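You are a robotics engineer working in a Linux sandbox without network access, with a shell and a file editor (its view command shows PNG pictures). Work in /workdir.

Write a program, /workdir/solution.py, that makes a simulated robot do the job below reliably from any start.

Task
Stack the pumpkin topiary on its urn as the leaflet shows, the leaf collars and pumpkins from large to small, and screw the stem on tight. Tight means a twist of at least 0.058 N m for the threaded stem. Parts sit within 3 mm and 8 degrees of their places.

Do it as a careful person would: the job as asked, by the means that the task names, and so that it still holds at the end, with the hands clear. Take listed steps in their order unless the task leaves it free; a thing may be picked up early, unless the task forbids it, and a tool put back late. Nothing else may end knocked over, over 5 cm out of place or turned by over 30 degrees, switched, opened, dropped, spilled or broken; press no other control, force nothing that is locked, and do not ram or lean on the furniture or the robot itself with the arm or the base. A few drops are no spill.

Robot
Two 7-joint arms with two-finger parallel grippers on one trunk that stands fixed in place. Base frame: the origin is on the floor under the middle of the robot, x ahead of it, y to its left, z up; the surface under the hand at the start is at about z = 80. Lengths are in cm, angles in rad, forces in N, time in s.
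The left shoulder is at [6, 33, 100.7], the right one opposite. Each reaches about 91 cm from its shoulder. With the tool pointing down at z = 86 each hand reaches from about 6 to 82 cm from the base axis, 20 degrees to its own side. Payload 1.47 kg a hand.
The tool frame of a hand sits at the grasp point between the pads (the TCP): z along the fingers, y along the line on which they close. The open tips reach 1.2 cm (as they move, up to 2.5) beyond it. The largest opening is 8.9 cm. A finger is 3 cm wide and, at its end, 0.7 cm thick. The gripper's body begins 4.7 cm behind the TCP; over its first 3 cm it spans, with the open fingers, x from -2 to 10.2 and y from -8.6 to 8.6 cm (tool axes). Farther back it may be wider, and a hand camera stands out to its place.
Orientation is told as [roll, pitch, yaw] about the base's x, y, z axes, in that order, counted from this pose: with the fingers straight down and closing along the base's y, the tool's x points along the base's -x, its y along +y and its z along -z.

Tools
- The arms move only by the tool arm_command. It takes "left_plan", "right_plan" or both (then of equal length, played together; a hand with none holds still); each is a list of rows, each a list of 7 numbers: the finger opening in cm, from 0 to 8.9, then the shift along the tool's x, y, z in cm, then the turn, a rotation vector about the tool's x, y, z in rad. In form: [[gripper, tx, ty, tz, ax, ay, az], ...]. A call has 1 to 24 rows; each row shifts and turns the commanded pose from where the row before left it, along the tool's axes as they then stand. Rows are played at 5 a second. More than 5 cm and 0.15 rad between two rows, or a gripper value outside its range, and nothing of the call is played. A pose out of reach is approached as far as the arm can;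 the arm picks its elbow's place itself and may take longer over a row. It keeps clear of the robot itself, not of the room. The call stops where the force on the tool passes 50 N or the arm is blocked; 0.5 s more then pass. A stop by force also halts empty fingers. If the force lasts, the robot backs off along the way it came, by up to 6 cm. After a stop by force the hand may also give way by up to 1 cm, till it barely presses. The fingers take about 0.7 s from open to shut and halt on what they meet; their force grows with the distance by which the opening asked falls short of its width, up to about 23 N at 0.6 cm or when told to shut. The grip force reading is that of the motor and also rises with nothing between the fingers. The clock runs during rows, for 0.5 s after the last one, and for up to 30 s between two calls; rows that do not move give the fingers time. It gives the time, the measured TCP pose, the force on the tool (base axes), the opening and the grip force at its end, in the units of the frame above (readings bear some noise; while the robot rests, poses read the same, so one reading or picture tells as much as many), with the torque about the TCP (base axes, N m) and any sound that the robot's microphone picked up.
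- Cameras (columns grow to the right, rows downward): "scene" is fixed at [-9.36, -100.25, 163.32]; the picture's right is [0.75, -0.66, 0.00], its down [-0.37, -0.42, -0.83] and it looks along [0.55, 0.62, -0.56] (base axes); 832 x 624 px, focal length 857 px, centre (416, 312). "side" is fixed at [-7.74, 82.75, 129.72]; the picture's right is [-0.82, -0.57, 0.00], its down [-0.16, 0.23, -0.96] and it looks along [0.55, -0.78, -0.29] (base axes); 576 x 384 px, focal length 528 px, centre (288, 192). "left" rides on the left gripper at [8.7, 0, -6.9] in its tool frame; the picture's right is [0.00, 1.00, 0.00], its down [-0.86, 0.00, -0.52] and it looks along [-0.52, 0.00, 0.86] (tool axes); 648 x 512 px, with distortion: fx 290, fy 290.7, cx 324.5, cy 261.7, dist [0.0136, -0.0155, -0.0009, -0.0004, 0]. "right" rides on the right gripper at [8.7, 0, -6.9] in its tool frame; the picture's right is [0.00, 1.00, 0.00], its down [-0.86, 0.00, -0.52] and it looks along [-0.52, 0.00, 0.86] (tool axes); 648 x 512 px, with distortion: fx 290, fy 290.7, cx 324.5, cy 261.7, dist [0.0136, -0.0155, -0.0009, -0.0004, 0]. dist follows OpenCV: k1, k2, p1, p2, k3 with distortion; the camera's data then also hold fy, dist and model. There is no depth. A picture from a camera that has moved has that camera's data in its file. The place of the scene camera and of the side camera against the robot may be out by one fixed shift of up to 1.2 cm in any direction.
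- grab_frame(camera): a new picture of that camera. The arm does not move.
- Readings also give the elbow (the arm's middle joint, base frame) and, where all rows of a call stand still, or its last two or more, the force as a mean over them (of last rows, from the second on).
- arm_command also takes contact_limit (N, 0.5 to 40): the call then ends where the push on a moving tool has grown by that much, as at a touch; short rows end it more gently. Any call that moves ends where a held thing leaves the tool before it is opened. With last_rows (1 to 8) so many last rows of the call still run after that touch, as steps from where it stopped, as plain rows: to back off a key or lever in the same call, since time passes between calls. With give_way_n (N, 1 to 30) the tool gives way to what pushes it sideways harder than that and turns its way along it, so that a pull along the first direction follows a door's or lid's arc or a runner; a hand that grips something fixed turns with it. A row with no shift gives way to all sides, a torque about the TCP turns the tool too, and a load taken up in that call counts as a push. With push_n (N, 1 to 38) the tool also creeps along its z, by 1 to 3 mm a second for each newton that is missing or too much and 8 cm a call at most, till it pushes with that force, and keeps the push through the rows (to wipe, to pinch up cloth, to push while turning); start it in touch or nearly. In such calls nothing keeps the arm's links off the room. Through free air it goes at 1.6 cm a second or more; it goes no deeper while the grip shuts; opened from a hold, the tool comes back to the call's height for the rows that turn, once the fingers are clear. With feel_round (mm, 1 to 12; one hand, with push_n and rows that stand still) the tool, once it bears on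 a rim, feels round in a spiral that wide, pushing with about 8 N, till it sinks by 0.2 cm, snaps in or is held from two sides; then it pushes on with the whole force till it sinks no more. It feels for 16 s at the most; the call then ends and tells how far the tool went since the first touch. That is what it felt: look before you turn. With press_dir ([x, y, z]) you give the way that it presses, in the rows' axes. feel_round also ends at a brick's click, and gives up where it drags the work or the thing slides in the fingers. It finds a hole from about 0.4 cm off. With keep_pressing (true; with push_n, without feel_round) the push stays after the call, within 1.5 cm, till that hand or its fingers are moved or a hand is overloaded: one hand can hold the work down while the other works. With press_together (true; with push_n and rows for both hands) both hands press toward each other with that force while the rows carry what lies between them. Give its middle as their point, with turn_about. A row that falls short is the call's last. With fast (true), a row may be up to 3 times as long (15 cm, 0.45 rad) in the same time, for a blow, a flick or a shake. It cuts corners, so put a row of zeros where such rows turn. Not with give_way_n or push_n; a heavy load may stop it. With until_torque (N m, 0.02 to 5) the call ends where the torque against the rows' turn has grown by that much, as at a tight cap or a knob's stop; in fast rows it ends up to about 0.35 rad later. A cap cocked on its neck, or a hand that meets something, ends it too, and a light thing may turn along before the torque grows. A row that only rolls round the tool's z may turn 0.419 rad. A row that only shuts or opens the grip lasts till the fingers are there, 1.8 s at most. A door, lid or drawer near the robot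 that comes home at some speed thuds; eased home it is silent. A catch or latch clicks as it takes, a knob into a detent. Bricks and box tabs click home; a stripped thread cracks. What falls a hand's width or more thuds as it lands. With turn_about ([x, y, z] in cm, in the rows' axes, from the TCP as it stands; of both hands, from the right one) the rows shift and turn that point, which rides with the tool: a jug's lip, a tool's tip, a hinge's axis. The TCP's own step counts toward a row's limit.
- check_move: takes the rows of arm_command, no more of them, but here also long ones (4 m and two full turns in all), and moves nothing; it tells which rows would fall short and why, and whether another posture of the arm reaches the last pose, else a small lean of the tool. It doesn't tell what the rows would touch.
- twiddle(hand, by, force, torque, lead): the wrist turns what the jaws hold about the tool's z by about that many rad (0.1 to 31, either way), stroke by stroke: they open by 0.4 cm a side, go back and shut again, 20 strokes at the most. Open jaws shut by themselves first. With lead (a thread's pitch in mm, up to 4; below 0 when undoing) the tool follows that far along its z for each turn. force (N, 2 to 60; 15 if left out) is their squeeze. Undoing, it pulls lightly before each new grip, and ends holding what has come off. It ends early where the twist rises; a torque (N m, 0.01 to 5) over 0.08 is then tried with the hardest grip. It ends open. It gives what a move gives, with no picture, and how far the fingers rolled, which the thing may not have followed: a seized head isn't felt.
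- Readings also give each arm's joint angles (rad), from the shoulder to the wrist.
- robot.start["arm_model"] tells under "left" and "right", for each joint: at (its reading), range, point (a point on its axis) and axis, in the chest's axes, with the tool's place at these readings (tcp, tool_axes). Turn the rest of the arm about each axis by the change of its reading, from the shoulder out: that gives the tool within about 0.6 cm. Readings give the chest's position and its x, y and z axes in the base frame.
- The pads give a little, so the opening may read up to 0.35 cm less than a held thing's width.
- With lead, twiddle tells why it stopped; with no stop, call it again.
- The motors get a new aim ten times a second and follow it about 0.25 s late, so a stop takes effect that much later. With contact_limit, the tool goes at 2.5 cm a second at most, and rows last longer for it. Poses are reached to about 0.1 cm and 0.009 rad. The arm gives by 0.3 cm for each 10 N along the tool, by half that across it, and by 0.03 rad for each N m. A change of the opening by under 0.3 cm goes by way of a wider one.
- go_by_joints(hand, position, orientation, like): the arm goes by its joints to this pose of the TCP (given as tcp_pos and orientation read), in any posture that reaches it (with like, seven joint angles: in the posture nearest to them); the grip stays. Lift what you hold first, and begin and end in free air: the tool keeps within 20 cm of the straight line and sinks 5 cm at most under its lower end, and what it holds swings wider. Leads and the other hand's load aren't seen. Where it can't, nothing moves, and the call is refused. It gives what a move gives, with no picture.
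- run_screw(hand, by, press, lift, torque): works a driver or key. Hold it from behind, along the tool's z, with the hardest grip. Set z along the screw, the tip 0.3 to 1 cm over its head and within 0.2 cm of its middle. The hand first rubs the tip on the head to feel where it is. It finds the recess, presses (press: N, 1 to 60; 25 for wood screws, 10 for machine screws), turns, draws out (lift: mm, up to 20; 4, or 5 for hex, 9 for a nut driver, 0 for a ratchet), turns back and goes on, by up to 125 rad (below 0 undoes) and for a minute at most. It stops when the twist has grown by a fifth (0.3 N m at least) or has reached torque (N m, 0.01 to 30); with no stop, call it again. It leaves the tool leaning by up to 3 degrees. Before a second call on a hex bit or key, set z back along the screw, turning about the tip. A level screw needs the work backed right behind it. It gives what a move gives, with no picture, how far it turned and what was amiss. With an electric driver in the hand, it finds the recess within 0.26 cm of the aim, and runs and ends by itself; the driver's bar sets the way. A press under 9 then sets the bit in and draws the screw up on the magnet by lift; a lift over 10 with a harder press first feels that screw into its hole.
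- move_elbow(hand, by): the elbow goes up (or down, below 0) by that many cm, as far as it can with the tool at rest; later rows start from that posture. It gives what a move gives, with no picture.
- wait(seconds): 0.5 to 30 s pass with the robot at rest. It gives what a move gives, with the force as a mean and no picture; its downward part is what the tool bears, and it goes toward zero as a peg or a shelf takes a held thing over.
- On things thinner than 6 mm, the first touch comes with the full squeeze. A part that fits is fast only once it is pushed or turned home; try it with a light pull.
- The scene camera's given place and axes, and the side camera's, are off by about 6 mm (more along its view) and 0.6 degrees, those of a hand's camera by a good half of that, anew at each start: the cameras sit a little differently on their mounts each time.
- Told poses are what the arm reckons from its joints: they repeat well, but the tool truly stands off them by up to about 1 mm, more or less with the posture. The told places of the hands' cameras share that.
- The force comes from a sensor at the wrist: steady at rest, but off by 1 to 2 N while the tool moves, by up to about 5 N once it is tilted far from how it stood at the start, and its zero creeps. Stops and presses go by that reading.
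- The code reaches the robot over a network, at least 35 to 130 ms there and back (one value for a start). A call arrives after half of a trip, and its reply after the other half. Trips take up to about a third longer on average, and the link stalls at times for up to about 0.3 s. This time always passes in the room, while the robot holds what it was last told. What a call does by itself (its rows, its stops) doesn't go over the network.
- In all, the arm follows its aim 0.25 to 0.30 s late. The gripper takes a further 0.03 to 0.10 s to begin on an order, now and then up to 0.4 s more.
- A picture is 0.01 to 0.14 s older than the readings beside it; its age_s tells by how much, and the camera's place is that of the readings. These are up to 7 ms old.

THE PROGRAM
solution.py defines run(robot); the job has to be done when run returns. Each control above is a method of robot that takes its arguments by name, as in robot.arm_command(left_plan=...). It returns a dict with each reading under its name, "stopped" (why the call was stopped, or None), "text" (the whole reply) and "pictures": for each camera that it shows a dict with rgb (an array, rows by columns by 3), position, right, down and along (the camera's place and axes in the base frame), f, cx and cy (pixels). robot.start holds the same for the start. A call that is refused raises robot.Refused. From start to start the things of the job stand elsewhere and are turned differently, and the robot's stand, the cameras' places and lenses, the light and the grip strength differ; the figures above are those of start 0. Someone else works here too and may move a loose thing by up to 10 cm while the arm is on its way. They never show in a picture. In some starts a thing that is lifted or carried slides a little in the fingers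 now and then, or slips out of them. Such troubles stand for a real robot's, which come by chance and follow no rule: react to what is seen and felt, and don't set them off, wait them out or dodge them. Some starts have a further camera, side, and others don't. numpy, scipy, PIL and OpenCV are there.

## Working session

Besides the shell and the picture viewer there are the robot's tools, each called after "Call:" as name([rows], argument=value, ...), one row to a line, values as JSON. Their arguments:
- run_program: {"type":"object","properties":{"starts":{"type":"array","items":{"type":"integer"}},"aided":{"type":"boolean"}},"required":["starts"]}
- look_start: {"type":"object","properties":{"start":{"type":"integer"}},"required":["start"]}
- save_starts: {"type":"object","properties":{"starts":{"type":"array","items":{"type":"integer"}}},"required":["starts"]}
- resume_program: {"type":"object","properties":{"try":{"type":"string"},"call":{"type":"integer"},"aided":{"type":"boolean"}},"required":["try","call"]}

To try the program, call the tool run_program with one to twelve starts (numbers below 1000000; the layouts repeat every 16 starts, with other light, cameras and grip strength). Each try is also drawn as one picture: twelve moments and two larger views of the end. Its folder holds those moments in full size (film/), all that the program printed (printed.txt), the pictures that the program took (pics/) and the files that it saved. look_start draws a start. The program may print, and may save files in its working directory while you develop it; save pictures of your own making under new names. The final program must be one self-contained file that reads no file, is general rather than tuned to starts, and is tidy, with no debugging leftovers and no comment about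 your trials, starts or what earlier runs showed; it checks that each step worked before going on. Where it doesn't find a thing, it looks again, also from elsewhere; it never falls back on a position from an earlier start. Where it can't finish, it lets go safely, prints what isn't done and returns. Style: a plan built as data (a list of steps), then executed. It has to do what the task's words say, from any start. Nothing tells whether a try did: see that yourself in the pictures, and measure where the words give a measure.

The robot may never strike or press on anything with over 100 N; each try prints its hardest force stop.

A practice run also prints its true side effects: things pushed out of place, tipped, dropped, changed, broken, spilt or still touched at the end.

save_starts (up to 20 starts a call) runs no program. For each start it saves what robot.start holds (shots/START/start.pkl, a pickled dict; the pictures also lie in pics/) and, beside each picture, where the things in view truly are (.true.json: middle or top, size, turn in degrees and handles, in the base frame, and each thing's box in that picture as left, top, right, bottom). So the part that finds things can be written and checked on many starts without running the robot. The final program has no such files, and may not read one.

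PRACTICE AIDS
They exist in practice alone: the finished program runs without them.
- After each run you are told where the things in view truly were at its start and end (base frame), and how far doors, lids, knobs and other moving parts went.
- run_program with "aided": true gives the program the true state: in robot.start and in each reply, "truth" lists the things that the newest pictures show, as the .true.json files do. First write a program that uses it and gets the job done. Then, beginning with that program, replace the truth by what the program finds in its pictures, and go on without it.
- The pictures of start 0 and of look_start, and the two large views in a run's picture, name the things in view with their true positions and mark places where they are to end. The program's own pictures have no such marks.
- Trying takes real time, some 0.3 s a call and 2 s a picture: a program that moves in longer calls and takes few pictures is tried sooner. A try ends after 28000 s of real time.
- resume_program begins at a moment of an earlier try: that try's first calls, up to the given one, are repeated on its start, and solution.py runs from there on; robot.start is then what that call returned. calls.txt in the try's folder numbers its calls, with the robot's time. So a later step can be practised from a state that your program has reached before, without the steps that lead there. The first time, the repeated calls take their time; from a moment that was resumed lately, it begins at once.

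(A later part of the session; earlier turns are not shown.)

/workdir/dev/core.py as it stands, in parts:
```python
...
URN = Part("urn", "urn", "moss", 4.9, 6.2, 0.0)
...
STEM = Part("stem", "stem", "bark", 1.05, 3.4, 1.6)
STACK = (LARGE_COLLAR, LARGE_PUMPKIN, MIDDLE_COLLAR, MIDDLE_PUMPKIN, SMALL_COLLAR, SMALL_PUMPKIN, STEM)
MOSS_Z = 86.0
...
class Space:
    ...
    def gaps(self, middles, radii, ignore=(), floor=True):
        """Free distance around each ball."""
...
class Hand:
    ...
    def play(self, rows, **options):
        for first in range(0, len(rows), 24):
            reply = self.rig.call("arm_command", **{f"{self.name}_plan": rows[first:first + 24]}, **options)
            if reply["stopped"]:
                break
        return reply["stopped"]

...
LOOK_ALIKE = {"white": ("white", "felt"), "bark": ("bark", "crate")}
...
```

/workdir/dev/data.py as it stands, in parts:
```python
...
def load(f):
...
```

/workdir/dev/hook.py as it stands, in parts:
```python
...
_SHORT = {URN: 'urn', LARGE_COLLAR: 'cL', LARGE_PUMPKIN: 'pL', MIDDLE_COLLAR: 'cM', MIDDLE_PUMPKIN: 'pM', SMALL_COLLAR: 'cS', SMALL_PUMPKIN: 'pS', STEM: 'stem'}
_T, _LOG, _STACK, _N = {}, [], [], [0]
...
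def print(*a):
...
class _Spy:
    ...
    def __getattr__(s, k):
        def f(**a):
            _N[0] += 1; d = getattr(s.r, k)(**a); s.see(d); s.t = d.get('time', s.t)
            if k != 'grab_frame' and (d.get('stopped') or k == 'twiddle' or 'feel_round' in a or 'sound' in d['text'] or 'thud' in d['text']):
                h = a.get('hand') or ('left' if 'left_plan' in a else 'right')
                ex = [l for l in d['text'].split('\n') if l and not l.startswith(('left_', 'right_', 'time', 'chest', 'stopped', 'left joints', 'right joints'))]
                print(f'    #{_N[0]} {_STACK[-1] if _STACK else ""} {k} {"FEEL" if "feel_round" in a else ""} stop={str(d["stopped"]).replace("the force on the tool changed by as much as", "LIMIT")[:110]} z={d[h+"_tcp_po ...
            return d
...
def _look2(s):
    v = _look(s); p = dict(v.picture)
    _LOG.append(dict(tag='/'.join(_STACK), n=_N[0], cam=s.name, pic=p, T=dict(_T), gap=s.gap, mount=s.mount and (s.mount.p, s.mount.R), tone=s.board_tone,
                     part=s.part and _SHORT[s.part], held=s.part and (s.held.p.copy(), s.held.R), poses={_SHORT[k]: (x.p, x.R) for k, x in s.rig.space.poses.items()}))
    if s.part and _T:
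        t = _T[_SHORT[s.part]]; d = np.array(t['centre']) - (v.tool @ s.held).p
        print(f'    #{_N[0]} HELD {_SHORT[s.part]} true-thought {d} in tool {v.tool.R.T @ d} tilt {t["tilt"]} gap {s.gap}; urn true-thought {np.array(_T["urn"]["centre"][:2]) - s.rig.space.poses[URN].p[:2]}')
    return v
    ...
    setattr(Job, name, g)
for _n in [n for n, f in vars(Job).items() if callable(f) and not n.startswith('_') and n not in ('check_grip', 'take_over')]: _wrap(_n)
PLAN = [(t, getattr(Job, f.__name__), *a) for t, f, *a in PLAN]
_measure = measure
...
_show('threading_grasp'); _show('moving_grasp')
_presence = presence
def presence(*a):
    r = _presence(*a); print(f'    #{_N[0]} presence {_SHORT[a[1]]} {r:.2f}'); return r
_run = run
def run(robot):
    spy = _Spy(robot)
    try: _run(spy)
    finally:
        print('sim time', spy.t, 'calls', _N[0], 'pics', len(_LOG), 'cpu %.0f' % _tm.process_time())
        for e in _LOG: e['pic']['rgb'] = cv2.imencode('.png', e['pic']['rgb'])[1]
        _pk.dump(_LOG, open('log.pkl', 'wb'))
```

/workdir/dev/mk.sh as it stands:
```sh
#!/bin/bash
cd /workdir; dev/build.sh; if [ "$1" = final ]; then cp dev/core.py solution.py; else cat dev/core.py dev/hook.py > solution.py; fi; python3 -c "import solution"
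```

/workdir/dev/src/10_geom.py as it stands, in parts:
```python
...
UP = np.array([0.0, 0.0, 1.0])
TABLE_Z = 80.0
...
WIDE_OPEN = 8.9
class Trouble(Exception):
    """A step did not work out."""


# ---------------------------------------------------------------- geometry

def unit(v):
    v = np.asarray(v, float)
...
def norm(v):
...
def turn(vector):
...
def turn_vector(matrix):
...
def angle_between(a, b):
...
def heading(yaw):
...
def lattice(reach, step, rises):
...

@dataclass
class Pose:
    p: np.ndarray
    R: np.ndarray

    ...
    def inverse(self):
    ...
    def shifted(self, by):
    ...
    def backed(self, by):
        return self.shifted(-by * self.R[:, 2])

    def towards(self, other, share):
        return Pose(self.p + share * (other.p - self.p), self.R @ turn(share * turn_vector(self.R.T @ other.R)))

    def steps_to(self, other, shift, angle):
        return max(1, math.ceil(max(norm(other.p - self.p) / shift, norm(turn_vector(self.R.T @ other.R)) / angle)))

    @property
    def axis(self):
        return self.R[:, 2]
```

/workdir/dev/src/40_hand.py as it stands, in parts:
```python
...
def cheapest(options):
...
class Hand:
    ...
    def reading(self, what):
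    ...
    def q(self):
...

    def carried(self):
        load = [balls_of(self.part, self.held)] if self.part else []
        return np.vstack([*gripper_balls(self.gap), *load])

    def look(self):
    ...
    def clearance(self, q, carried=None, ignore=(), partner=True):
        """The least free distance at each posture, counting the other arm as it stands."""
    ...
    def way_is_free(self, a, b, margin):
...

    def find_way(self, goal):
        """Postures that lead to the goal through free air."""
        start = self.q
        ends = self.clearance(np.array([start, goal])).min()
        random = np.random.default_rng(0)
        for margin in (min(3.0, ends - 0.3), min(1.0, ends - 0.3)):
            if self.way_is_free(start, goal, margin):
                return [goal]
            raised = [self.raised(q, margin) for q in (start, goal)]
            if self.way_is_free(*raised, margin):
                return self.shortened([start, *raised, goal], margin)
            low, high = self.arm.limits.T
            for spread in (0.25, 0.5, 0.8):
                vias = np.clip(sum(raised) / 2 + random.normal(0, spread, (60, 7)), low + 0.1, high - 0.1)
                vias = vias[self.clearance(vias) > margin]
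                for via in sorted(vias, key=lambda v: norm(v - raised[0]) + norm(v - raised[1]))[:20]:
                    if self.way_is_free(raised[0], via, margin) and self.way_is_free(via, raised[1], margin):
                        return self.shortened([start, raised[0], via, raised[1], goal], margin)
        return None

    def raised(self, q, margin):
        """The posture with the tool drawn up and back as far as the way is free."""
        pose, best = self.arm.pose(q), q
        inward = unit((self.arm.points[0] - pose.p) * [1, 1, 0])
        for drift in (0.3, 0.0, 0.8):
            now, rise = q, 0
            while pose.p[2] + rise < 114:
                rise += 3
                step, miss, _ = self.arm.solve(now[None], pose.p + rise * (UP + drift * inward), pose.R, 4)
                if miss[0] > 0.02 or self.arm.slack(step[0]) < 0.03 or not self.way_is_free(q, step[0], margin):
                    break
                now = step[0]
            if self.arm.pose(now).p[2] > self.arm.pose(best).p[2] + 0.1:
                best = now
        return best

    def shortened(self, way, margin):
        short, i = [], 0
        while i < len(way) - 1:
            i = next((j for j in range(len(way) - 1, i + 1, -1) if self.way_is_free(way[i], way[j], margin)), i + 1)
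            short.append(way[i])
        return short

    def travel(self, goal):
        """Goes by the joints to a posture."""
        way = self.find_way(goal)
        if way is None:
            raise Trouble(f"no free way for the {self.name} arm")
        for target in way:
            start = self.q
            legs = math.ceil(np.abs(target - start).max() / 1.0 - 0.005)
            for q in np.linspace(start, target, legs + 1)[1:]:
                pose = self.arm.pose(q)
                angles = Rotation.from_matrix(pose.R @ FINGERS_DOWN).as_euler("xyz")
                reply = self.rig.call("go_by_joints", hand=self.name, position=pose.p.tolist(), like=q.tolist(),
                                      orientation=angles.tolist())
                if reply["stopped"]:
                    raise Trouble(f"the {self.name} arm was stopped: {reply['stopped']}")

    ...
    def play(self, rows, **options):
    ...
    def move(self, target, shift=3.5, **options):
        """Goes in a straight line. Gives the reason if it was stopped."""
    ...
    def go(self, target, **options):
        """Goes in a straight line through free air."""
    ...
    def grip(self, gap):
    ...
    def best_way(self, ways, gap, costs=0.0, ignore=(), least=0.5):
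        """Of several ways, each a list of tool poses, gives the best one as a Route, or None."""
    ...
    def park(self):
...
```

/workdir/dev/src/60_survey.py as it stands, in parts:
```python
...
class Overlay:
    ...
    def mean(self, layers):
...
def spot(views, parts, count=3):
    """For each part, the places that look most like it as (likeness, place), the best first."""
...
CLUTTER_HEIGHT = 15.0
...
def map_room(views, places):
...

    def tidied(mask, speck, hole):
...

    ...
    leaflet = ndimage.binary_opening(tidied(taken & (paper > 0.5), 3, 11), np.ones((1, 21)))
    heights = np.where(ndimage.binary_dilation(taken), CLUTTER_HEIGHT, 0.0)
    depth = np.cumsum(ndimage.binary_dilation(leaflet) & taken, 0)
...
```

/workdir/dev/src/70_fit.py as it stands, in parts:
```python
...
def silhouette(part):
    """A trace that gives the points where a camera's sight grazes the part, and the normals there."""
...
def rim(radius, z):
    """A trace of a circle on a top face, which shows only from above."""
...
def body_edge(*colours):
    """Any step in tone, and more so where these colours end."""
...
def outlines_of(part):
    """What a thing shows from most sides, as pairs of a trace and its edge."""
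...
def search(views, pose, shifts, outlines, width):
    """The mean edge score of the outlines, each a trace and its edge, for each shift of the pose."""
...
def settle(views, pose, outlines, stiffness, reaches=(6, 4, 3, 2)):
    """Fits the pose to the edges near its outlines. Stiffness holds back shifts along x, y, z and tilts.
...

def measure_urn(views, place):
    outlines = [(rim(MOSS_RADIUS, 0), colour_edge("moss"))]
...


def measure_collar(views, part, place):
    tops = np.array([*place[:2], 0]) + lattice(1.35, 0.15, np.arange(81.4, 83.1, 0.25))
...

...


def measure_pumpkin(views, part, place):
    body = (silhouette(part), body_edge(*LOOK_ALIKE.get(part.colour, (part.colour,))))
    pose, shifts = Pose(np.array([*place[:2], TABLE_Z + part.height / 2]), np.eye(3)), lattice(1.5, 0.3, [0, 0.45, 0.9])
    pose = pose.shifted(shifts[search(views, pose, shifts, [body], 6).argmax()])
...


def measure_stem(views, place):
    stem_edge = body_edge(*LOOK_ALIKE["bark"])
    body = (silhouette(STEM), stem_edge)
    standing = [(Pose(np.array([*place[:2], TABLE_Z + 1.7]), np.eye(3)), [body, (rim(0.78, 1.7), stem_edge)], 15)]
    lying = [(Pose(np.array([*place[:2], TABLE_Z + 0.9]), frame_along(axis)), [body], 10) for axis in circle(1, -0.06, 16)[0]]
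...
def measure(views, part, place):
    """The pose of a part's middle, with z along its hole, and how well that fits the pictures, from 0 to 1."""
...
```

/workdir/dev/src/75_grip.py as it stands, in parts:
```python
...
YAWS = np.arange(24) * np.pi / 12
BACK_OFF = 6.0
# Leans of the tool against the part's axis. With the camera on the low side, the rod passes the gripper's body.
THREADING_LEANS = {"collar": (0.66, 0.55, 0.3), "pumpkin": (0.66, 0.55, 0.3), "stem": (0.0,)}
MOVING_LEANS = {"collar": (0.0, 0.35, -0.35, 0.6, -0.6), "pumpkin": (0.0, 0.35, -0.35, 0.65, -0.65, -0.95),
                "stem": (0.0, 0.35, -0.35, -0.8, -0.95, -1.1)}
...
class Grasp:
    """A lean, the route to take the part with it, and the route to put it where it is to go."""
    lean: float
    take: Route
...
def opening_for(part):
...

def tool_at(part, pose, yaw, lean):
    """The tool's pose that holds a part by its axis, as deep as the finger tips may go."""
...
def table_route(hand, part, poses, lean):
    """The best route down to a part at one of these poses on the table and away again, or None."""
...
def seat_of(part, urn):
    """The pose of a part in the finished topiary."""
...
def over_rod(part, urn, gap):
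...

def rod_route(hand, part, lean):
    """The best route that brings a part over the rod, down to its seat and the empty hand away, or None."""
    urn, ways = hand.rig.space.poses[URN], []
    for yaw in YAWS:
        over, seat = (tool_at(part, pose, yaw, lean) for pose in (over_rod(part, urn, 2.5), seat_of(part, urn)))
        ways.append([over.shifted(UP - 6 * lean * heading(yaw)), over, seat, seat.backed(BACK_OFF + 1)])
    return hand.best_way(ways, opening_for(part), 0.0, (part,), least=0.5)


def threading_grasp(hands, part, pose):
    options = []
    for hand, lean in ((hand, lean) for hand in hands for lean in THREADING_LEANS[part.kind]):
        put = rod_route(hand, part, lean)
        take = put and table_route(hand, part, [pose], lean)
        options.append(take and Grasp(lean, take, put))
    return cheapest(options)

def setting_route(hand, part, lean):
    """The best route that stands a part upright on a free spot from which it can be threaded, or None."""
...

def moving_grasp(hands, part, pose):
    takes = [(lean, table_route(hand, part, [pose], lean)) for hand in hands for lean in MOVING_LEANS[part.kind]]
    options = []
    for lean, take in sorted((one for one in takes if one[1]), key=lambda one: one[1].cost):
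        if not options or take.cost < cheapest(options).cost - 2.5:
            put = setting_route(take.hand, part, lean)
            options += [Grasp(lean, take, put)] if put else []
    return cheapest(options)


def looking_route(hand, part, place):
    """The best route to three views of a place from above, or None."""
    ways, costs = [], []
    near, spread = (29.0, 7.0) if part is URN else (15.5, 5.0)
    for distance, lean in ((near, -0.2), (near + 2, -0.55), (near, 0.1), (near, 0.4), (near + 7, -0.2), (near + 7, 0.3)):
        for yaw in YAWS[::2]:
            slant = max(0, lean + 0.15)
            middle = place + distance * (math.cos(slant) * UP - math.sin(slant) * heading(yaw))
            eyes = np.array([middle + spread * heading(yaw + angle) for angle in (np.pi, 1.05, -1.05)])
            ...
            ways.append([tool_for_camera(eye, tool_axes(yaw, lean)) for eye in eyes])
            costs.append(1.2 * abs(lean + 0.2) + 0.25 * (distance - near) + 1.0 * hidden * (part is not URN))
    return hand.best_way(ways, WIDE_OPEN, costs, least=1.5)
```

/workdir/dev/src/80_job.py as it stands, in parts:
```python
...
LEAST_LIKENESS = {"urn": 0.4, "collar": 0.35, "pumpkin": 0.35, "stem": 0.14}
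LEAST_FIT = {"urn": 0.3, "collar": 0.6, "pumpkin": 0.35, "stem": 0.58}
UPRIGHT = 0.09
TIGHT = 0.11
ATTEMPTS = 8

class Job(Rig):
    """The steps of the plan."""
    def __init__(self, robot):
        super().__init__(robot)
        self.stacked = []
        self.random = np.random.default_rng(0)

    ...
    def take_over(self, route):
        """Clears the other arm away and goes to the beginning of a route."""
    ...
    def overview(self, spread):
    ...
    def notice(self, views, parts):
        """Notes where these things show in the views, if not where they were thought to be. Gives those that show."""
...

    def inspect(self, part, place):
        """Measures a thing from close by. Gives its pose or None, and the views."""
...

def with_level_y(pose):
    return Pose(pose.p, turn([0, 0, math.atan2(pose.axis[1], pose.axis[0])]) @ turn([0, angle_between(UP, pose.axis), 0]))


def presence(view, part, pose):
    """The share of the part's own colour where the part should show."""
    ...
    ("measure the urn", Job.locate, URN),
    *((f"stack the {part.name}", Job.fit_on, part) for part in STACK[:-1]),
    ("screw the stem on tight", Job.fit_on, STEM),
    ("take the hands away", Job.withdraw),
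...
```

```bash
cd /workdir
python3 - <<'E'
p='dev/src/40_hand.py'; s=open(p).read()
a=s.index("    def find_way(self, goal):"); b=s.index("    def raised(self")
s=s[:a]+'''    def find_way(self, goal):
        """Postures that lead to the goal through free air; all but short ways go over the top."""
        start = self.q
        ends = self.clearance(np.array([start, goal])).min()
        short = norm(self.arm.pose(goal).p - self.pose.p) < 15 and np.abs(goal - start).max() < 1
        random = np.random.default_rng(0)
        for margin in (min(3.0, ends - 0.3), min(1.0, ends - 0.3)):
            if short and self.way_is_free(start, goal, margin):
                return [goal]
            up, over = (self.raised(q, margin) for q in (start, goal))
            if self.way_is_free(up, over, margin):
                return [up, over, goal]
            low, high = self.arm.limits.T
            for spread in (0.25, 0.5, 0.8):
                vias = np.clip((up + over) / 2 + random.normal(0, spread, (60, 7)), low + 0.1, high - 0.1)
                vias = vias[self.clearance(vias) > margin]
                for via in sorted(vias, key=lambda v: norm(v - up) + norm(v - over))[:20]:
                    if self.way_is_free(up, via, margin) and self.way_is_free(via, over, margin):
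                        return [up, via, over, goal]
        return None

'''+s[b:]
a=s.index("    def shortened("); b=s.index("    def travel(")
s=s[:a]+s[b:]
s=s.replace("while pose.p[2] + rise < 114:","while pose.p[2] + rise < CRUISE_Z:").replace("np.abs(target - start).max() / 1.0 - 0.005","np.abs(target - start).max() - 0.015")
s=s.replace("@dataclass\nclass Route:","CRUISE_Z = 110.0\n\n\n@dataclass\nclass Route:")
s=s.replace('''    def carried(self):''','''    @property
    def holds(self):
        return self.part is not None and abs(self.gap - self.part.grip_width) < 0.5

    def check_grip(self):
        if not self.holds:
            raise Trouble(f"the {self.part.name} is not in the fingers")

    def carried(self):''')
open(p,'w').write(s)

p='dev/src/60_survey.py'; s=open(p).read()
s=s.replace("heights = np.where(ndimage.binary_dilation(taken), CLUTTER_HEIGHT, 0.0)","heights = np.where(taken, CLUTTER_HEIGHT, 0.0)")
open(p,'w').write(s)

p='dev/src/70_fit.py'; s=open(p).read()
a=s.index("def measure_urn("); b=s.index("def measure_collar(")
s=s[:a]+'''def shows_at(views, part, pose):
    """Whether the part's outline shows at this pose, and better there than round about."""
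    shifts = lattice(3, 0.25, [0])
    scores = search(views, pose, shifts, outlines_of(part), 2.5)
    return scores[norm(shifts) < 0.4].max() > max(0.35, scores[norm(shifts) > 1].max())


def measure_urn(views, place):
    outlines = outlines_of(URN)
    pose, shifts = Pose(np.array([*place[:2], MOSS_Z]), np.eye(3)), lattice(11.1, 0.3, [0])
    pose = pose.shifted(shifts[search(views, pose, shifts, outlines, 2.5).argmax()])
    pose, shares = settle(views, pose, outlines, (0, 0, 5, 1000), (3, 2, 2))
    return Pose(np.array([*pose.p[:2], MOSS_Z]), np.eye(3)), np.mean(shares)


'''+s[b:]
s=s.replace("    body = (silhouette(part), body_edge(*LOOK_ALIKE.get(part.colour, (part.colour,))))\n","    body, = outlines_of(part)\n")
s=s.replace('''    stem_edge = body_edge(*LOOK_ALIKE["bark"])
    body = (silhouette(STEM), stem_edge)
''','''    body, = outlines_of(STEM)
''').replace("(rim(0.78, 1.7), stem_edge)","(rim(0.78, 1.7), body[1])")
open(p,'w').write(s)

p='dev/src/75_grip.py'; s=open(p).read()
s=s.replace('"stem": (0.0,)}','"stem": (0.0, 0.3, 0.5, 0.7)}')
s=s.replace("BACK_OFF = 6.0\n","BACK_OFF = 6.0\nSTROKE = np.pi / 3\n")
a=s.index("def rod_route("); b=s.index("def threading_grasp(")
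s=s[:a]+'''def rod_route(hand, part, lean):
    """The best route from a look at the urn over the rod, down to the part's seat and away, or None.
    For the stem it takes in the swing of a stroke."""
    urn, ways = hand.rig.space.poses[URN], []
    for yaw in YAWS:
        over, seat = (tool_at(part, pose, yaw, lean) for pose in (over_rod(part, urn, 2.2), seat_of(part, urn)))
        if part is STEM:
            swung = tool_at(part, seat_of(part, urn).shifted(UP), yaw - STROKE, lean)
            ending = [seat.backed(4.5), seat, swung, swung.backed(3.5)]
        else:
            ending = [seat, seat.backed(BACK_OFF + 1)]
        ways.append([over.shifted(UP - (3 + 9 * lean) * heading(yaw)), over, *ending])
    return hand.best_way(ways, opening_for(part), 2 * lean * (part is STEM), (part,), least=0.5)


'''+s[b:]
a=s.index("def moving_grasp("); b=s.index("def looking_route(")
s=s[:a]+'''def moving_grasp(hands, part, pose):
    """The best way to stand a part on a free spot. A pumpkin that leans a little rights itself, however it is held."""
    poses = [with_level_y(pose)]
    if part.kind == "pumpkin" and angle_between(pose.axis, UP) < 0.65:
        poses.append(Pose(pose.p, np.eye(3)))
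    for taken_as in poses:
        takes = [(lean, table_route(hand, part, [taken_as], lean)) for hand in hands for lean in MOVING_LEANS[part.kind]]
        options = []
        for lean, take in sorted((one for one in takes if one[1]), key=lambda one: one[1].cost):
            if not options or take.cost < cheapest(options).cost - 2.5:
                put = setting_route(take.hand, part, lean)
                options += [Grasp(taken_as, lean, take, put)] if put else []
        if options:
            return cheapest(options)
    return None


'''+s[b:]
s=s.replace('''    """A lean, the route to take the part with it, and the route to put it where it is to go."""
''','''    """A part's pose, the tool's lean against it, the route to take it and the route to put it where it is to go."""
    pose: Pose
''')
s=s.replace('''def threading_grasp(hands, part, pose):
    options = []
''','''def threading_grasp(hands, part, pose):
    """The best way to take a part straight to the rod; None if it is tilted or hemmed in."""
    if angle_between(pose.axis, UP) > UPRIGHT:
        return None
    pose, options = Pose(pose.p + (pose.axis - UP) * 0.45 * part.height, np.eye(3)), []
''').replace("Grasp(lean, take, put))","Grasp(pose, lean, take, put))").replace("STROKE = np.pi / 3\n","STROKE = np.pi / 3\nUPRIGHT = 0.09\n")
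s=s.replace("def tool_at(",'''def with_level_y(pose):
    return Pose(pose.p, turn([0, 0, math.atan2(pose.axis[1], pose.axis[0])]) @ turn([0, angle_between(UP, pose.axis), 0]))


def tool_at(''')
s=s.replace("for distance, lean in ((near, -0.2), (near + 2, -0.55), (near, 0.1), (near, 0.4), (near + 7, -0.2), (near + 7, 0.3)):\n        for yaw in YAWS[::2]:\n            slant = max(0, lean + 0.15)\n            middle = place + distance *",
"for farther, lean in LOOKS:\n        for yaw in YAWS[::2]:\n            slant = max(0, lean + 0.15)\n            middle = place + (near + farther) *").replace("0.25 * (distance - near)","0.25 * farther")
s=s.replace("\n\n@dataclass\nclass Grasp:","LOOKS = ((0, -0.2), (2, -0.55), (0, 0.1), (0, 0.4), (7, -0.2), (7, 0.3), (6, 0.6), (13, 0.6))\n\n\n@dataclass\nclass Grasp:").replace("-1.1)}\n\nLOOKS","-1.1)}\nLOOKS")
open(p,'w').write(s)

p='dev/src/80_job.py'; s=open(p).read()
s=s.replace("UPRIGHT = 0.09\nTIGHT = 0.11\n","THREAD_PITCH = 0.1\nTHREAD_DEPTH = 0.6\nTIGHT = 0.095\n")
a=s.index("    def inspect(self"); b=s.index("PLAN = [")
s=s[:a]+'''    def close_views(self, part, place):
        """Three pictures of a place from close by, or none if no hand gets there."""
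        route = cheapest(looking_route(hand, part, place) for hand in self.free_hands)
        if route is None:
            return []
        hand = route.hand
        hand.grip(WIDE_OPEN)
        self.take_over(route)
        views = [hand.look()]
        for pose in route.poses[1:]:
            hand.go(pose, contact_limit=15)
            views.append(hand.look())
        return views

    def inspect(self, part, place):
        """Measures a thing at a place, or near by if it shows there. Gives its pose or None."""
        for _ in range(2):
            views = self.close_views(part, place)
            if not views:
                break
            pose, fit = measure(views, part, place)
            if fit > LEAST_FIT[part.kind] and (part is URN or self.has_room(part, pose.p)):
                if norm((pose.p - place)[:2]) < 2.5:
                    return pose
                place = pose.p
            else:
                score, place = spot(views, [part], 1)[part][0]
                if score < LEAST_LIKENESS[part.kind] or not self.has_room(part, place):
                    break
            self.space.poses[part] = Pose(place, np.eye(3))
        return None

    def has_room(self, part, place):
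        """Whether a part could be at this place, and not some other thing that is known."""
        return self.space.gaps(place[None], 0.0, (part,), floor=False)[0] > 0.3

    def locate(self, part):
        """Measures a thing where it was last seen; if it isn't there, searches all over."""
        places = [self.space.poses[part].p] if part in self.space.poses else []
        for attempt in range(3):
            if attempt or not places:
                views = self.overview(3 * attempt)
                self.notice(views, self.loose)
                places = [place for score, place in spot(views, [part])[part]
                          if score > 0.6 * LEAST_LIKENESS[part.kind] and self.has_room(part, place)]
            for place in places:
                pose = self.inspect(part, place)
                if pose:
                    self.set_pose(part, pose)
                    return pose
        raise Lost(f"the {part.name} was not found")

    def set_pose(self, part, pose):
        self.space.poses[part] = pose
        if part is URN:
            self.space.poses.update({other: seat_of(other, pose) for other in self.stacked})

    def take(self, part, grasp):
        hand, (away, near, at) = grasp.take.hand, grasp.take.poses
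        hand.grip(opening_for(part))
        self.take_over(grasp.take)
        if not shows_at([hand.look()], part, self.space.poses[part]) and self.missed is not part:
            self.missed = part
            raise Trouble(f"the {part.name} is no longer there")
        self.missed = None
        hand.go(near, shift=1.0, contact_limit=6)
        if hand.move(at, shift=0.4, contact_limit=5) and norm(hand.pose.p - at.p) > 0.35:
            raise Trouble(f"the fingers met something at the {part.name}")
        hand.grip(0)
        hand.part, hand.held = part, hand.pose.inverse() @ grasp.pose
        hand.held.p[1] = (at.inverse() @ grasp.pose).p[1]
        hand.check_grip()
        del self.space.poses[part]
        hand.look()
        hand.go(at.shifted(UP), shift=0.5)
        hand.go(away, shift=2.0)
        hand.check_grip()

    def let_go(self, hand, back):
        self.space.poses[hand.part] = hand.pose @ hand.held
        hand.grip(opening_for(hand.part) - 0.6)
        hand.part = None
        hand.go(hand.pose.backed(back), shift=2.0)

    def set_down(self, route):
        hand, at = route.hand, route.poses[-1]
        self.take_over(route)
        hand.check_grip()
        if not hand.move(at.shifted(0.7 * UP), shift=1.0, contact_limit=5):
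            hand.move(at.shifted(-0.5 * UP), shift=0.15, contact_limit=3)
        self.let_go(hand, BACK_OFF)

    def approach_rod(self, hand, lean):
        """Brings the held part next to the rod and makes sure that the urn is where it was. Gives the tool's axes."""
        for _ in range(2):
            route = rod_route(hand, hand.part, lean)
            if route is None:
                raise Trouble(f"the {hand.name} arm can't bring the {hand.part.name} to the rod")
            self.take_over(route)
            hand.check_grip()
            if shows_at([hand.look()], URN, self.space.poses[URN]):
                return route.poses[1].R
            self.locate(URN)
        raise Trouble("the urn does not show where it was measured")

    def thread(self, hand, axes):
        """Lowers the held part onto the tip of the rod, feeling for the hole if it stops on the tip."""
        part, urn = hand.part, self.space.poses[URN]
        entered = over_rod(part, urn, -0.2 if part is STEM else -1.0).p[2]

        def tool_for(gap):
            return Pose(over_rod(part, urn, gap).p - axes @ hand.held.p, axes)
        hand.go(tool_for(2.2))
        if not hand.move(tool_for(0.7), shift=0.5, contact_limit=4):
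            hand.move(tool_for(-1.5), shift=0.2, contact_limit=3)
        if hand.holds and height_held(hand) > entered:
            touched = hand.pose
            hand.play([[0] * 7] * 3, push_n=3, feel_round=5, press_dir=(axes.T @ -UP).tolist())
            if hand.pose.p[2] > touched.p[2] - 0.15:
                hand.move(touched, shift=0.2)
        hand.check_grip()
        if height_held(hand) > entered + 0.25:
            raise Trouble(f"the {part.name} did not go onto the rod")

    def slide_down(self, hand):
        """Takes the held part down the rod until it rests on what is below."""
        seat = seat_of(hand.part, self.space.poses[URN]).p[2]
        for above, shift, limit in ((0.8, 1.0, 8), (-0.6, 0.3, 4)):
            if hand.holds and height_held(hand) > seat + above:
                hand.move(hand.pose.shifted((seat + above - height_held(hand)) * UP), shift=shift, contact_limit=limit)
        self.let_go(hand, BACK_OFF)

    def screw_on(self, hand):
        """Turns the stem a flat at a time, swinging the tool round the rod and pressing the urn to the table,
        until the wrist feels that it is tight."""
        start, strokes = hand.pose, 0
        down = start.R.T @ -UP

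        def swing(angle, **options):
            count = math.ceil(angle / 0.11)
            return hand.play([[0, 0, 0, 0, *(down * angle / count).tolist()]] * count, turn_about=hand.held.p.tolist(),
                             push_n=10, press_dir=down.tolist(), **options)

        def rest_of_stroke():
            return STROKE + turn_vector(hand.pose.R @ start.R.T)[2]

        def twist():
            return hand.reading("wrist_torque")[2]
        while strokes * STROKE < 2 * np.pi * (THREAD_DEPTH / THREAD_PITCH + 3):
            unloaded = twist()
            hand.grip(0)
            hand.check_grip()
            if rest_of_stroke() > 0.1 and swing(rest_of_stroke(), until_torque=TIGHT):
                while rest_of_stroke() > 0.1 and hand.holds:
                    swing(0.15)
                    if twist() - unloaded > TIGHT:
                        break
            loaded = twist()
            hand.grip(STEM.grip_width + 1.2)
            if loaded - twist() > TIGHT:
                self.let_go(hand, 4)
                return
            if rest_of_stroke() <= 0.1:
                strokes += 1
                hand.go(start.shifted(-min(THREAD_PITCH * strokes * STROKE / (2 * np.pi), THREAD_DEPTH) * UP))
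        self.let_go(hand, 4)
        raise Trouble("the stem does not get tight")

    def sits(self, part):
        """Looks at the topiary from above: measures the urn anew, and tells whether the part is in its place."""
        urn = self.space.poses[URN]
        views = self.close_views(URN, urn.p)
        if not views:
            raise Trouble("no hand can look at the urn")
        pose, fit = measure(views, URN, urn.p)
        if fit > LEAST_FIT["urn"] and norm(pose.p - urn.p) > 0.15:
            urn = pose
        if shows_at(views, part, seat_of(part, urn)):
            self.stacked.append(part)
        self.set_pose(URN, urn)
        return part in self.stacked

    def recover(self):
        """After trouble: frees the hands, and stands what they still hold on the table."""
        for hand in self.hands.values():
            if hand.part and not hand.holds:
                self.space.poses.setdefault(hand.part, Pose(np.array([*hand.pose.p[:2], TABLE_Z + 2]), np.eye(3)))
                hand.part = None
            if hand.part:
                urn = self.space.poses[URN]
                at_rod = norm(((hand.pose @ hand.held).p - urn.p)[:2]) < 2
                rise = over_rod(hand.part, urn, 2).p[2] - height_held(hand) if at_rod else 2
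                hand.move(hand.pose.shifted(rise * UP), shift=1.0, contact_limit=10)
                route = setting_route(hand, hand.part, -math.atan2(hand.held.axis[0], -hand.held.axis[2]))
                if route is None:
                    raise Trouble(f"no free spot for the {hand.part.name}")
                self.set_down(route)
            else:
                hand.grip(max(hand.gap + 1.5, hand.asked_gap))
                if hand.clearance(hand.q[None])[0] < 2:
                    hand.move(hand.pose.backed(4), shift=1.0, contact_limit=10)

    def pick_up(self, part):
        """Takes a part so that it can go on the rod; one that lies badly for that is first stood on a free spot."""
        hands = list(self.hands.values())
        for _ in range(3):
            pose = self.locate(part)
            grasp = threading_grasp(hands, part, pose)
            if grasp:
                self.take(part, grasp)
                return grasp
            grasp = moving_grasp(hands, part, pose)
            if grasp is None:
                break
            self.take(part, grasp)
            self.set_down(grasp.put)
        raise Trouble(f"there is no good way to take the {part.name}")

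    def fit_on(self, part, fasten):
        """Puts a part on the rod and fastens it there, until the pictures show it in its place."""
        for _ in range(ATTEMPTS):
            may_sit = False
            try:
                self.recover()
                grasp = self.pick_up(part)
                hand = grasp.take.hand
                axes = self.approach_rod(hand, grasp.lean)
                may_sit = part is not STEM
                self.thread(hand, axes)
                fasten(self, hand)
                may_sit = True
            except Lost:
                raise
            except Trouble as trouble:
                print(f"Trouble with the {part.name}: {trouble}")
                may_sit = may_sit and not hand.holds
                if may_sit:
                    self.recover()
            if may_sit and self.sits(part):
                return
        raise Trouble(f"the {part.name} could not be fitted")

    def withdraw(self):
        self.recover()
        for hand in self.hands.values():
            hand.park()


def height_held(hand):
    return (hand.pose @ hand.held).p[2]


'''+s[b:]
s=s.replace("Job.fit_on, part) for","Job.fit_on, part, Job.slide_down) for").replace("Job.fit_on, STEM),","Job.fit_on, STEM, Job.screw_on),")
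s=s.replace("        self.stacked = []\n","        self.stacked, self.missed = [], None\n")
open(p,'w').write(s)
p='dev/src/10_geom.py'; s=open(p).read()
s=s.replace('''    """A step did not work out."""
''','''    """A step did not work out."""


class Lost(Trouble):
    """A thing is nowhere to be seen."""
''')
open(p,'w').write(s)

p='dev/hook.py'; s=open(p).read()
s=s.replace("PLAN = [(t, getattr(Job, f.__name__), *a) for t, f, *a in PLAN]","PLAN = [(t, *[getattr(Job, x.__name__) if callable(x) else x for x in a]) for t, *a in PLAN]")
s=s.replace("('check_grip', 'take_over')","('has_room', 'set_pose', 'take_over')")
a=s.index("_presence = presence"); b=s.index("_run = run")
s=s[:a]+'''_shows_at = shows_at
def shows_at(views, part, pose):
    r = _shows_at(views, part, pose); sh = lattice(3, 0.25, [0]); sc = search(views, pose, sh, outlines_of(part), 2.5); t = _T.get(_SHORT[part])
    print(f'    #{_N[0]} shows {_STACK[-1].split()[0]} {_SHORT[part]} {r} {sc[norm(sh) < .4].max():.2f}/{sc[norm(sh) > 1].max():.2f}', f'true off {norm((pose.p - t["centre"])[:2 if part is URN else 3]):.1f}' if t else ''); return r
_fit_on = Job.fit_on
def _fit_on2(s, part, fasten):
    _pk.dump(dict(n=_N[0], cal={k: ((h.mount.p, h.mount.R), h.board_tone) for k, h in s.hands.items()}, room=(s.space.floor, s.space.bare, s.space.distance), stacked=len(s.stacked),
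                  poses={_SHORT[k]: (x.p, x.R) for k, x in s.space.poses.items()}, start={k: s.robot.start[k] for k in ('arm_model', 'chest position', 'chest axes')}), open(f'state_{_SHORT[part]}.pkl', 'wb'))
    print(f'== {_SHORT[part]} begins after call {_N[0]}')
    return _fit_on(s, part, fasten)
PLAN = [(t, *[_fit_on2 if x is _fit_on else x for x in a]) for t, *a in PLAN]
def _resume(spy):
    import json; d = _pk.load(open(json.load(open('/workdir/dev/resume.json')), 'rb'))
    spy.start = dict(spy.start, **d['start']); job = Job(spy); inv = {v: k for k, v in _SHORT.items()}; _N[0] = d['n']
    for k, h in job.hands.items(): h.mount, h.board_tone, h.asked_gap = Pose(*d['cal'][k][0]), d['cal'][k][1], h.gap
    job.space.floor, job.space.bare, job.space.distance = d['room']; job.stacked = list(STACK[:d['stacked']])
    job.space.poses = {inv[k]: Pose(*v) for k, v in d['poses'].items()}
    for _, step, *a in PLAN[2 + d['stacked']:]: step(job, *a)
'''+s[b:]
s=s.replace("    try: _run(spy)","    try: (_resume if spy.start['time'] > 1 else _run)(spy)")
s=s.replace("""if k != 'grab_frame' and (d.get('stopped') or k == 'twiddle'""","""if k != 'grab_frame' and (d.get('stopped') or ('turn_about' in a and 'until_torque' not in a)""")
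s=s.replace("""gap={d[h+"_finger_gap"]}'""","""Tz={d[h+"_wrist_torque"][2]} gap={d[h+"_finger_gap"]}'""").replace("[:110]}","[:60]}")
open(p,'w').write(s)
E
dev/mk.sh
```

```text
(no output)
```

Call:
run_program(starts=[2,4], aided=true)

```text
start 2: the program ran to its end; ended at 1060 s after 611 calls; force stops 0; side effects: none; picture: runs/017_start2/film.png
truly, at the start (base frame, cm): topiary urn middle [54.9, -14.8, 91.5], turned -149.0 degrees; leaf collar middle [65.8, -53.2, 81.5], turned 140.0 degrees; large topiary pumpkin middle [69.5, -4.2, 82.7], turned -4.0 degrees; leaf collar middle [55.6, -32.1, 81.7], turned 12.0 degrees; middle-sized topiary pumpkin middle [81.8, 15.2, 81.9], turned 176.0 degrees; leaf collar middle [52.8, -54.3, 81.5], turned 76.0 degrees; small topiary pumpkin middle [62.5, 13.4, 82.5], turned 97.0 degrees; threaded stem middle [52.8, -0.8, 80.9], turned -90.0 degrees; mini pumpkin middle [56.7, 28.0, 83.6], turned 118.0 degrees; topiary pumpkin board middle [64.7, 6.3, 80.4], turned -88.0 degrees; mini pumpkin middle [63.0, 29.5, 83.6], turned -5.0 degrees; wooden crate middle [60.0, 36.0, 85.5], turned 0.0 degrees; tall foam gourd middle [62.0, 36.7, 87.5], turned -76.0 degrees
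truly, at the end (base frame, cm): topiary urn middle [56.1, -14.8, 91.5], turned -162.0 degrees; leaf collar middle [56.1, -14.8, 86.8], turned 156.0 degrees; large topiary pumpkin middle [56.0, -14.9, 89.8], turned -51.0 degrees; leaf collar middle [56.1, -14.9, 92.8], turned 27.0 degrees; middle-sized topiary pumpkin middle [56.0, -14.9, 95.5], turned 131.0 degrees; leaf collar middle [56.0, -14.9, 98.2], turned 37.0 degrees; small topiary pumpkin middle [56.1, -14.9, 100.6], turned 158.0 degrees; threaded stem middle [56.1, -14.8, 103.9], turned -11.0 degrees
truly, parts that move: middle bench drawer slides from 0 (shut) to 360 (open) mm: 0 at the start, 0 to 0 on the way, 0 at the end; right bench drawer slides from 0 (shut) to 360 (open) mm: 0 at the start, 0 to 0 on the way, 0 at the end; lantern door turns from 0 (shut) to 120 (open) degrees: 0 at the start, 0 to 0 on the way, 0 at the end; left bench drawer slides from 0 (shut) to 360 (open) mm: 0 at the start, 0 to 0 on the way, 0 at the end
The topiary is stacked and its stem is tight.
sim time 1059.7 calls 611 pics 94 cpu 48

start 4: the program ran to its end; ended at 930 s after 552 calls; force stops 0; side effects: none; picture: runs/017_start4/film.png
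truly, at the start (base frame, cm): topiary urn middle [56.9, -15.9, 91.5], turned 88.0 degrees; leaf collar middle [59.1, -33.4, 81.7], turned -59.0 degrees; large topiary pumpkin middle [44.8, -2.8, 82.2], turned -175.0 degrees; leaf collar middle [46.6, -30.0, 81.5], turned -69.0 degrees; middle-sized topiary pumpkin middle [71.8, 12.7, 82.3], turned -122.0 degrees; leaf collar middle [53.6, -54.1, 81.7], turned -101.0 degrees; small topiary pumpkin middle [46.5, -19.9, 81.6], turned -143.0 degrees; threaded stem middle [68.5, -18.8, 81.7], turned 117.0 degrees; mini pumpkin middle [51.7, 28.0, 83.6], turned 118.0 degrees; topiary pumpkin board middle [60.5, 8.0, 80.4], turned -88.0 degrees; mini pumpkin middle [58.0, 29.5, 83.6], turned -5.0 degrees; wooden crate middle [55.0, 36.0, 85.5], turned 0.0 degrees; tall foam gourd middle [57.0, 36.7, 87.5], turned -76.0 degrees
truly, at the end (base frame, cm): topiary urn middle [56.9, -15.9, 91.5], turned 87.0 degrees; leaf collar middle [57.0, -15.9, 86.8], turned -60.0 degrees; large topiary pumpkin middle [56.9, -15.9, 89.8], turned 170.0 degrees; leaf collar middle [56.9, -15.8, 92.8], turned -53.0 degrees; middle-sized topiary pumpkin middle [56.9, -15.8, 95.5], turned -146.0 degrees; leaf collar middle [56.9, -15.9, 98.2], turned -12.0 degrees; small topiary pumpkin middle [56.8, -15.9, 100.6], turned -117.0 degrees; threaded stem middle [56.9, -15.9, 103.9], turned 98.0 degrees; topiary collar board middle [55.4, -42.8, 80.4], turned -90.0 degrees; fabric maple leaf middle [51.5, -61.3, 80.0], its own corners [[55.6, -59.9, 80.0], [47.8, -58.9, 80.0], [46.9, -63.3, 80.0], [55.4, -64.4, 80.0]], 100% lying open
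truly, parts that move: lantern door turns from 0 (shut) to 120 (open) degrees: 0 at the start, 0 to 0 on the way, 0 at the end; middle bench drawer slides from 0 (shut) to 360 (open) mm: 0 at the start, 0 to 0 on the way, 0 at the end; left bench drawer slides from 0 (shut) to 360 (open) mm: 0 at the start, 0 to 0 on the way, 0 at the end; right bench drawer slides from 0 (shut) to 360 (open) mm: 0 at the start, 0 to 0 on the way, 0 at the end
The topiary is stacked and its stem is tight.
sim time 930.2 calls 552 pics 84 cpu 43
```

```bash
cd /workdir; grep -v "slide_down\|set_down\|^==" runs/017_start2/debug.txt | sed 's/true-thought.*in tool//; s/; urn true-thought/ urn/; s/arm_command//; s/stop=stopped in//' | cut -c1-125 | tail -62
```

```text
  threading_grasp right lean 0.66 cost 3.3+3.4 to [ 54.81 -14.97  90.68] 1.2s
    #159 shows take pL True 0.82/0.53 true off 0.1
    #163 HELD pL  [-0.03  0.02  0.08] tilt 0 gap 5.81 urn [-0.02 -0.02]
    #169 HELD pL  [-0.01 -0.04  0.06] tilt 1 gap 5.81 urn [-0.02 -0.02]
    #169 shows approach_rod urn True 0.61/0.25 true off 0.0
  #185 measured urn [ 54.94 -14.81  86.  ] tilt 0 fit 0.72 | err [ 0.04 -0.01 -5.5 ] tilt 0
    #185 shows sits pL True 0.86/0.41 true off 0.1
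  #194 measured cM [ 55.6  -32.14  81.62] tilt 1 fit 1.00 | err [ 0.   -0.04 -0.08] tilt 0
  threading_grasp right lean 0.66 cost 2.5+1.9 to [ 54.54 -15.16  95.28] 1.2s
    #200 shows take cM True 0.81/0.44 true off 0.1
    #204 HELD cM  [-0.14  0.05 -0.02] tilt 0 gap 2.55 urn [-0.02 -0.02]
    #210 HELD cM  [-0.18 -0.07  0.  ] tilt 0 gap 2.55 urn [-0.02 -0.02]
    #210 shows approach_rod urn True 0.52/0.27 true off 0.0
  #226 measured urn [ 54.95 -14.81  86.  ] tilt 0 fit 0.58 | err [ 0.05 -0.01 -5.5 ] tilt 0
    #226 shows sits cM True 0.85/0.50 true off 0.1
  #236 measured pM [81.7  15.28 81.62] tilt 5 fit 0.82 | err [-0.1   0.08 -0.28] tilt 180
  threading_grasp left lean 0.66 cost 4.4+2.0 to [ 54.46 -14.66  96.72] 1.1s
    #239 shows take pM True 0.58/0.37 true off 0.3
    #243 HELD pM  [-0.25 -0.1  -0.35] tilt 180 gap 4.96 urn [-0.02 -0.02]
    #249 HELD pM  [-0.23 -0.05 -0.37] tilt 180 gap 4.96 urn [-0.02 -0.02]
    #249 shows approach_rod urn True 0.54/0.33 true off 0.0
  #266 measured urn [ 54.94 -14.77  86.  ] tilt 0 fit 0.54 | err [ 0.04  0.03 -5.5 ] tilt 0
    #266 shows sits pM True 0.70/0.34 true off 0.1
  #276 measured cS [ 52.93 -54.51  81.41] tilt 16 fit 1.00 | err [ 0.03 -0.01  0.01] tilt 15
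  threading_grasp None 0.0s
  moving_grasp right lean -0.35 cost 1.9+1.9 to [ 56.94 -35.77  84.15] 1.0s
    #279 shows take cS True 0.94/0.56 true off 0.0
    #283 HELD cS  [-0.18  0.03 -0.13] tilt 15 gap 2.55 urn [-0.02 -0.02]
  #302 measured cS [ 57.08 -35.93  81.6 ] tilt 3 fit 0.90 | err [ 0.08 -0.03 -0.1 ] tilt 0
  threading_grasp right lean 0.3 cost 2.0+1.9 to [ 54.82 -14.95 100.62] 1.4s
    #307 shows take cS True 0.89/0.48 true off 0.1
    #311 HELD cS  [-0.05  0.02 -0.1 ] tilt 1 gap 2.58 urn [-0.02 -0.02]
    #318 HELD cS  [-0.08 -0.06 -0.17] tilt 1 gap 2.58 urn [-0.02 -0.02]
    #318 shows approach_rod urn True 0.48/0.35 true off 0.0
  #332 measured urn [ 54.94 -14.79  86.  ] tilt 0 fit 0.58 | err [ 0.04  0.01 -5.5 ] tilt 0
    #332 shows sits cS True 0.80/0.44 true off 0.1
  #341 measured pS [62.47 13.37 82.59] tilt 2 fit 0.82 | err [-0.03 -0.03  0.09] tilt 0
  threading_grasp right lean 0.3 cost 2.0+1.5 to [ 54.92 -14.5  102.12] 1.0s
    #348 shows take pS True 0.88/0.44 true off 0.1
    #352 HELD pS  [-0.08 -0.03  0.07] tilt 0 gap 4.11 urn [-0.02 -0.02]
    #358 HELD pS  [-0.03 -0.02  0.01] tilt 0 gap 4.11 urn [-0.02 -0.02]
    #358 shows approach_rod urn True 0.49/0.35 true off 0.0
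  #372 measured urn [ 54.96 -14.81  86.  ] tilt 0 fit 0.59 | err [ 0.06 -0.01 -5.5 ] tilt 0
    #372 shows sits pS True 0.90/0.45 true off 0.1
  #380 measured stem [52.83 -0.8  80.93] tilt 97 fit 0.81 | err [ 0.03 -0.    0.03] tilt 94
  threading_grasp None 0.0s
  moving_grasp right lean -1.1 cost 3.0+2.9 to [ 52.44 -33.44  83.72] 0.3s
    #389 shows take stem True 0.74/0.37 true off 0.0
    #393 HELD stem  [-0.15 -0.02  0.01] tilt 94 gap 1.6 urn [-0.02 -0.02]
  #415 measured stem [ 54.01 -35.13  82.62] tilt 0 fit 0.84 | err [ 0.01 -0.03  0.02] tilt 0
  threading_grasp right lean 0.0 cost 1.7+1.4 to [ 54.92 -14.78 110.3 ] 2.1s
    #418 shows take stem True 0.60/0.43 true off 0.0
    #422 HELD stem  [ 0.01 -0.04 -0.  ] tilt 0 gap 1.56 urn [-0.02 -0.02]
    #428 HELD stem  [ 0.06  0.02 -0.04] tilt 0 gap 1.56 urn [-0.02 -0.02]
    #428 shows approach_rod urn True 0.45/0.29 true off 0.0
    #431 thread    row 8 (right hand): LIMIT was asked; the commande z=106.36 F=[ 0.1 -0.4 -0.3] Tz=0.02 gap=1.56 []
    #597 screw_on    row 4 (right hand): the torque grew by the amount z=105.49 F=[-2.1 -1.5  3. ] Tz=-0.04 gap=1.67 []
    #598 screw_on   stop=None z=105.50 F=[-1.9  0.9  7.4] Tz=0.11 gap=1.63 []
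  #608 measured urn [ 56.05 -14.85  86.  ] tilt 0 fit 0.61 | err [-0.05 -0.05 -5.5 ] tilt 0
    #608 shows sits stem True 0.77/0.41 true off 0.1
The topiary is stacked and its stem is tight.
sim time 1059.7 calls 611 pics 94 cpu 48
```

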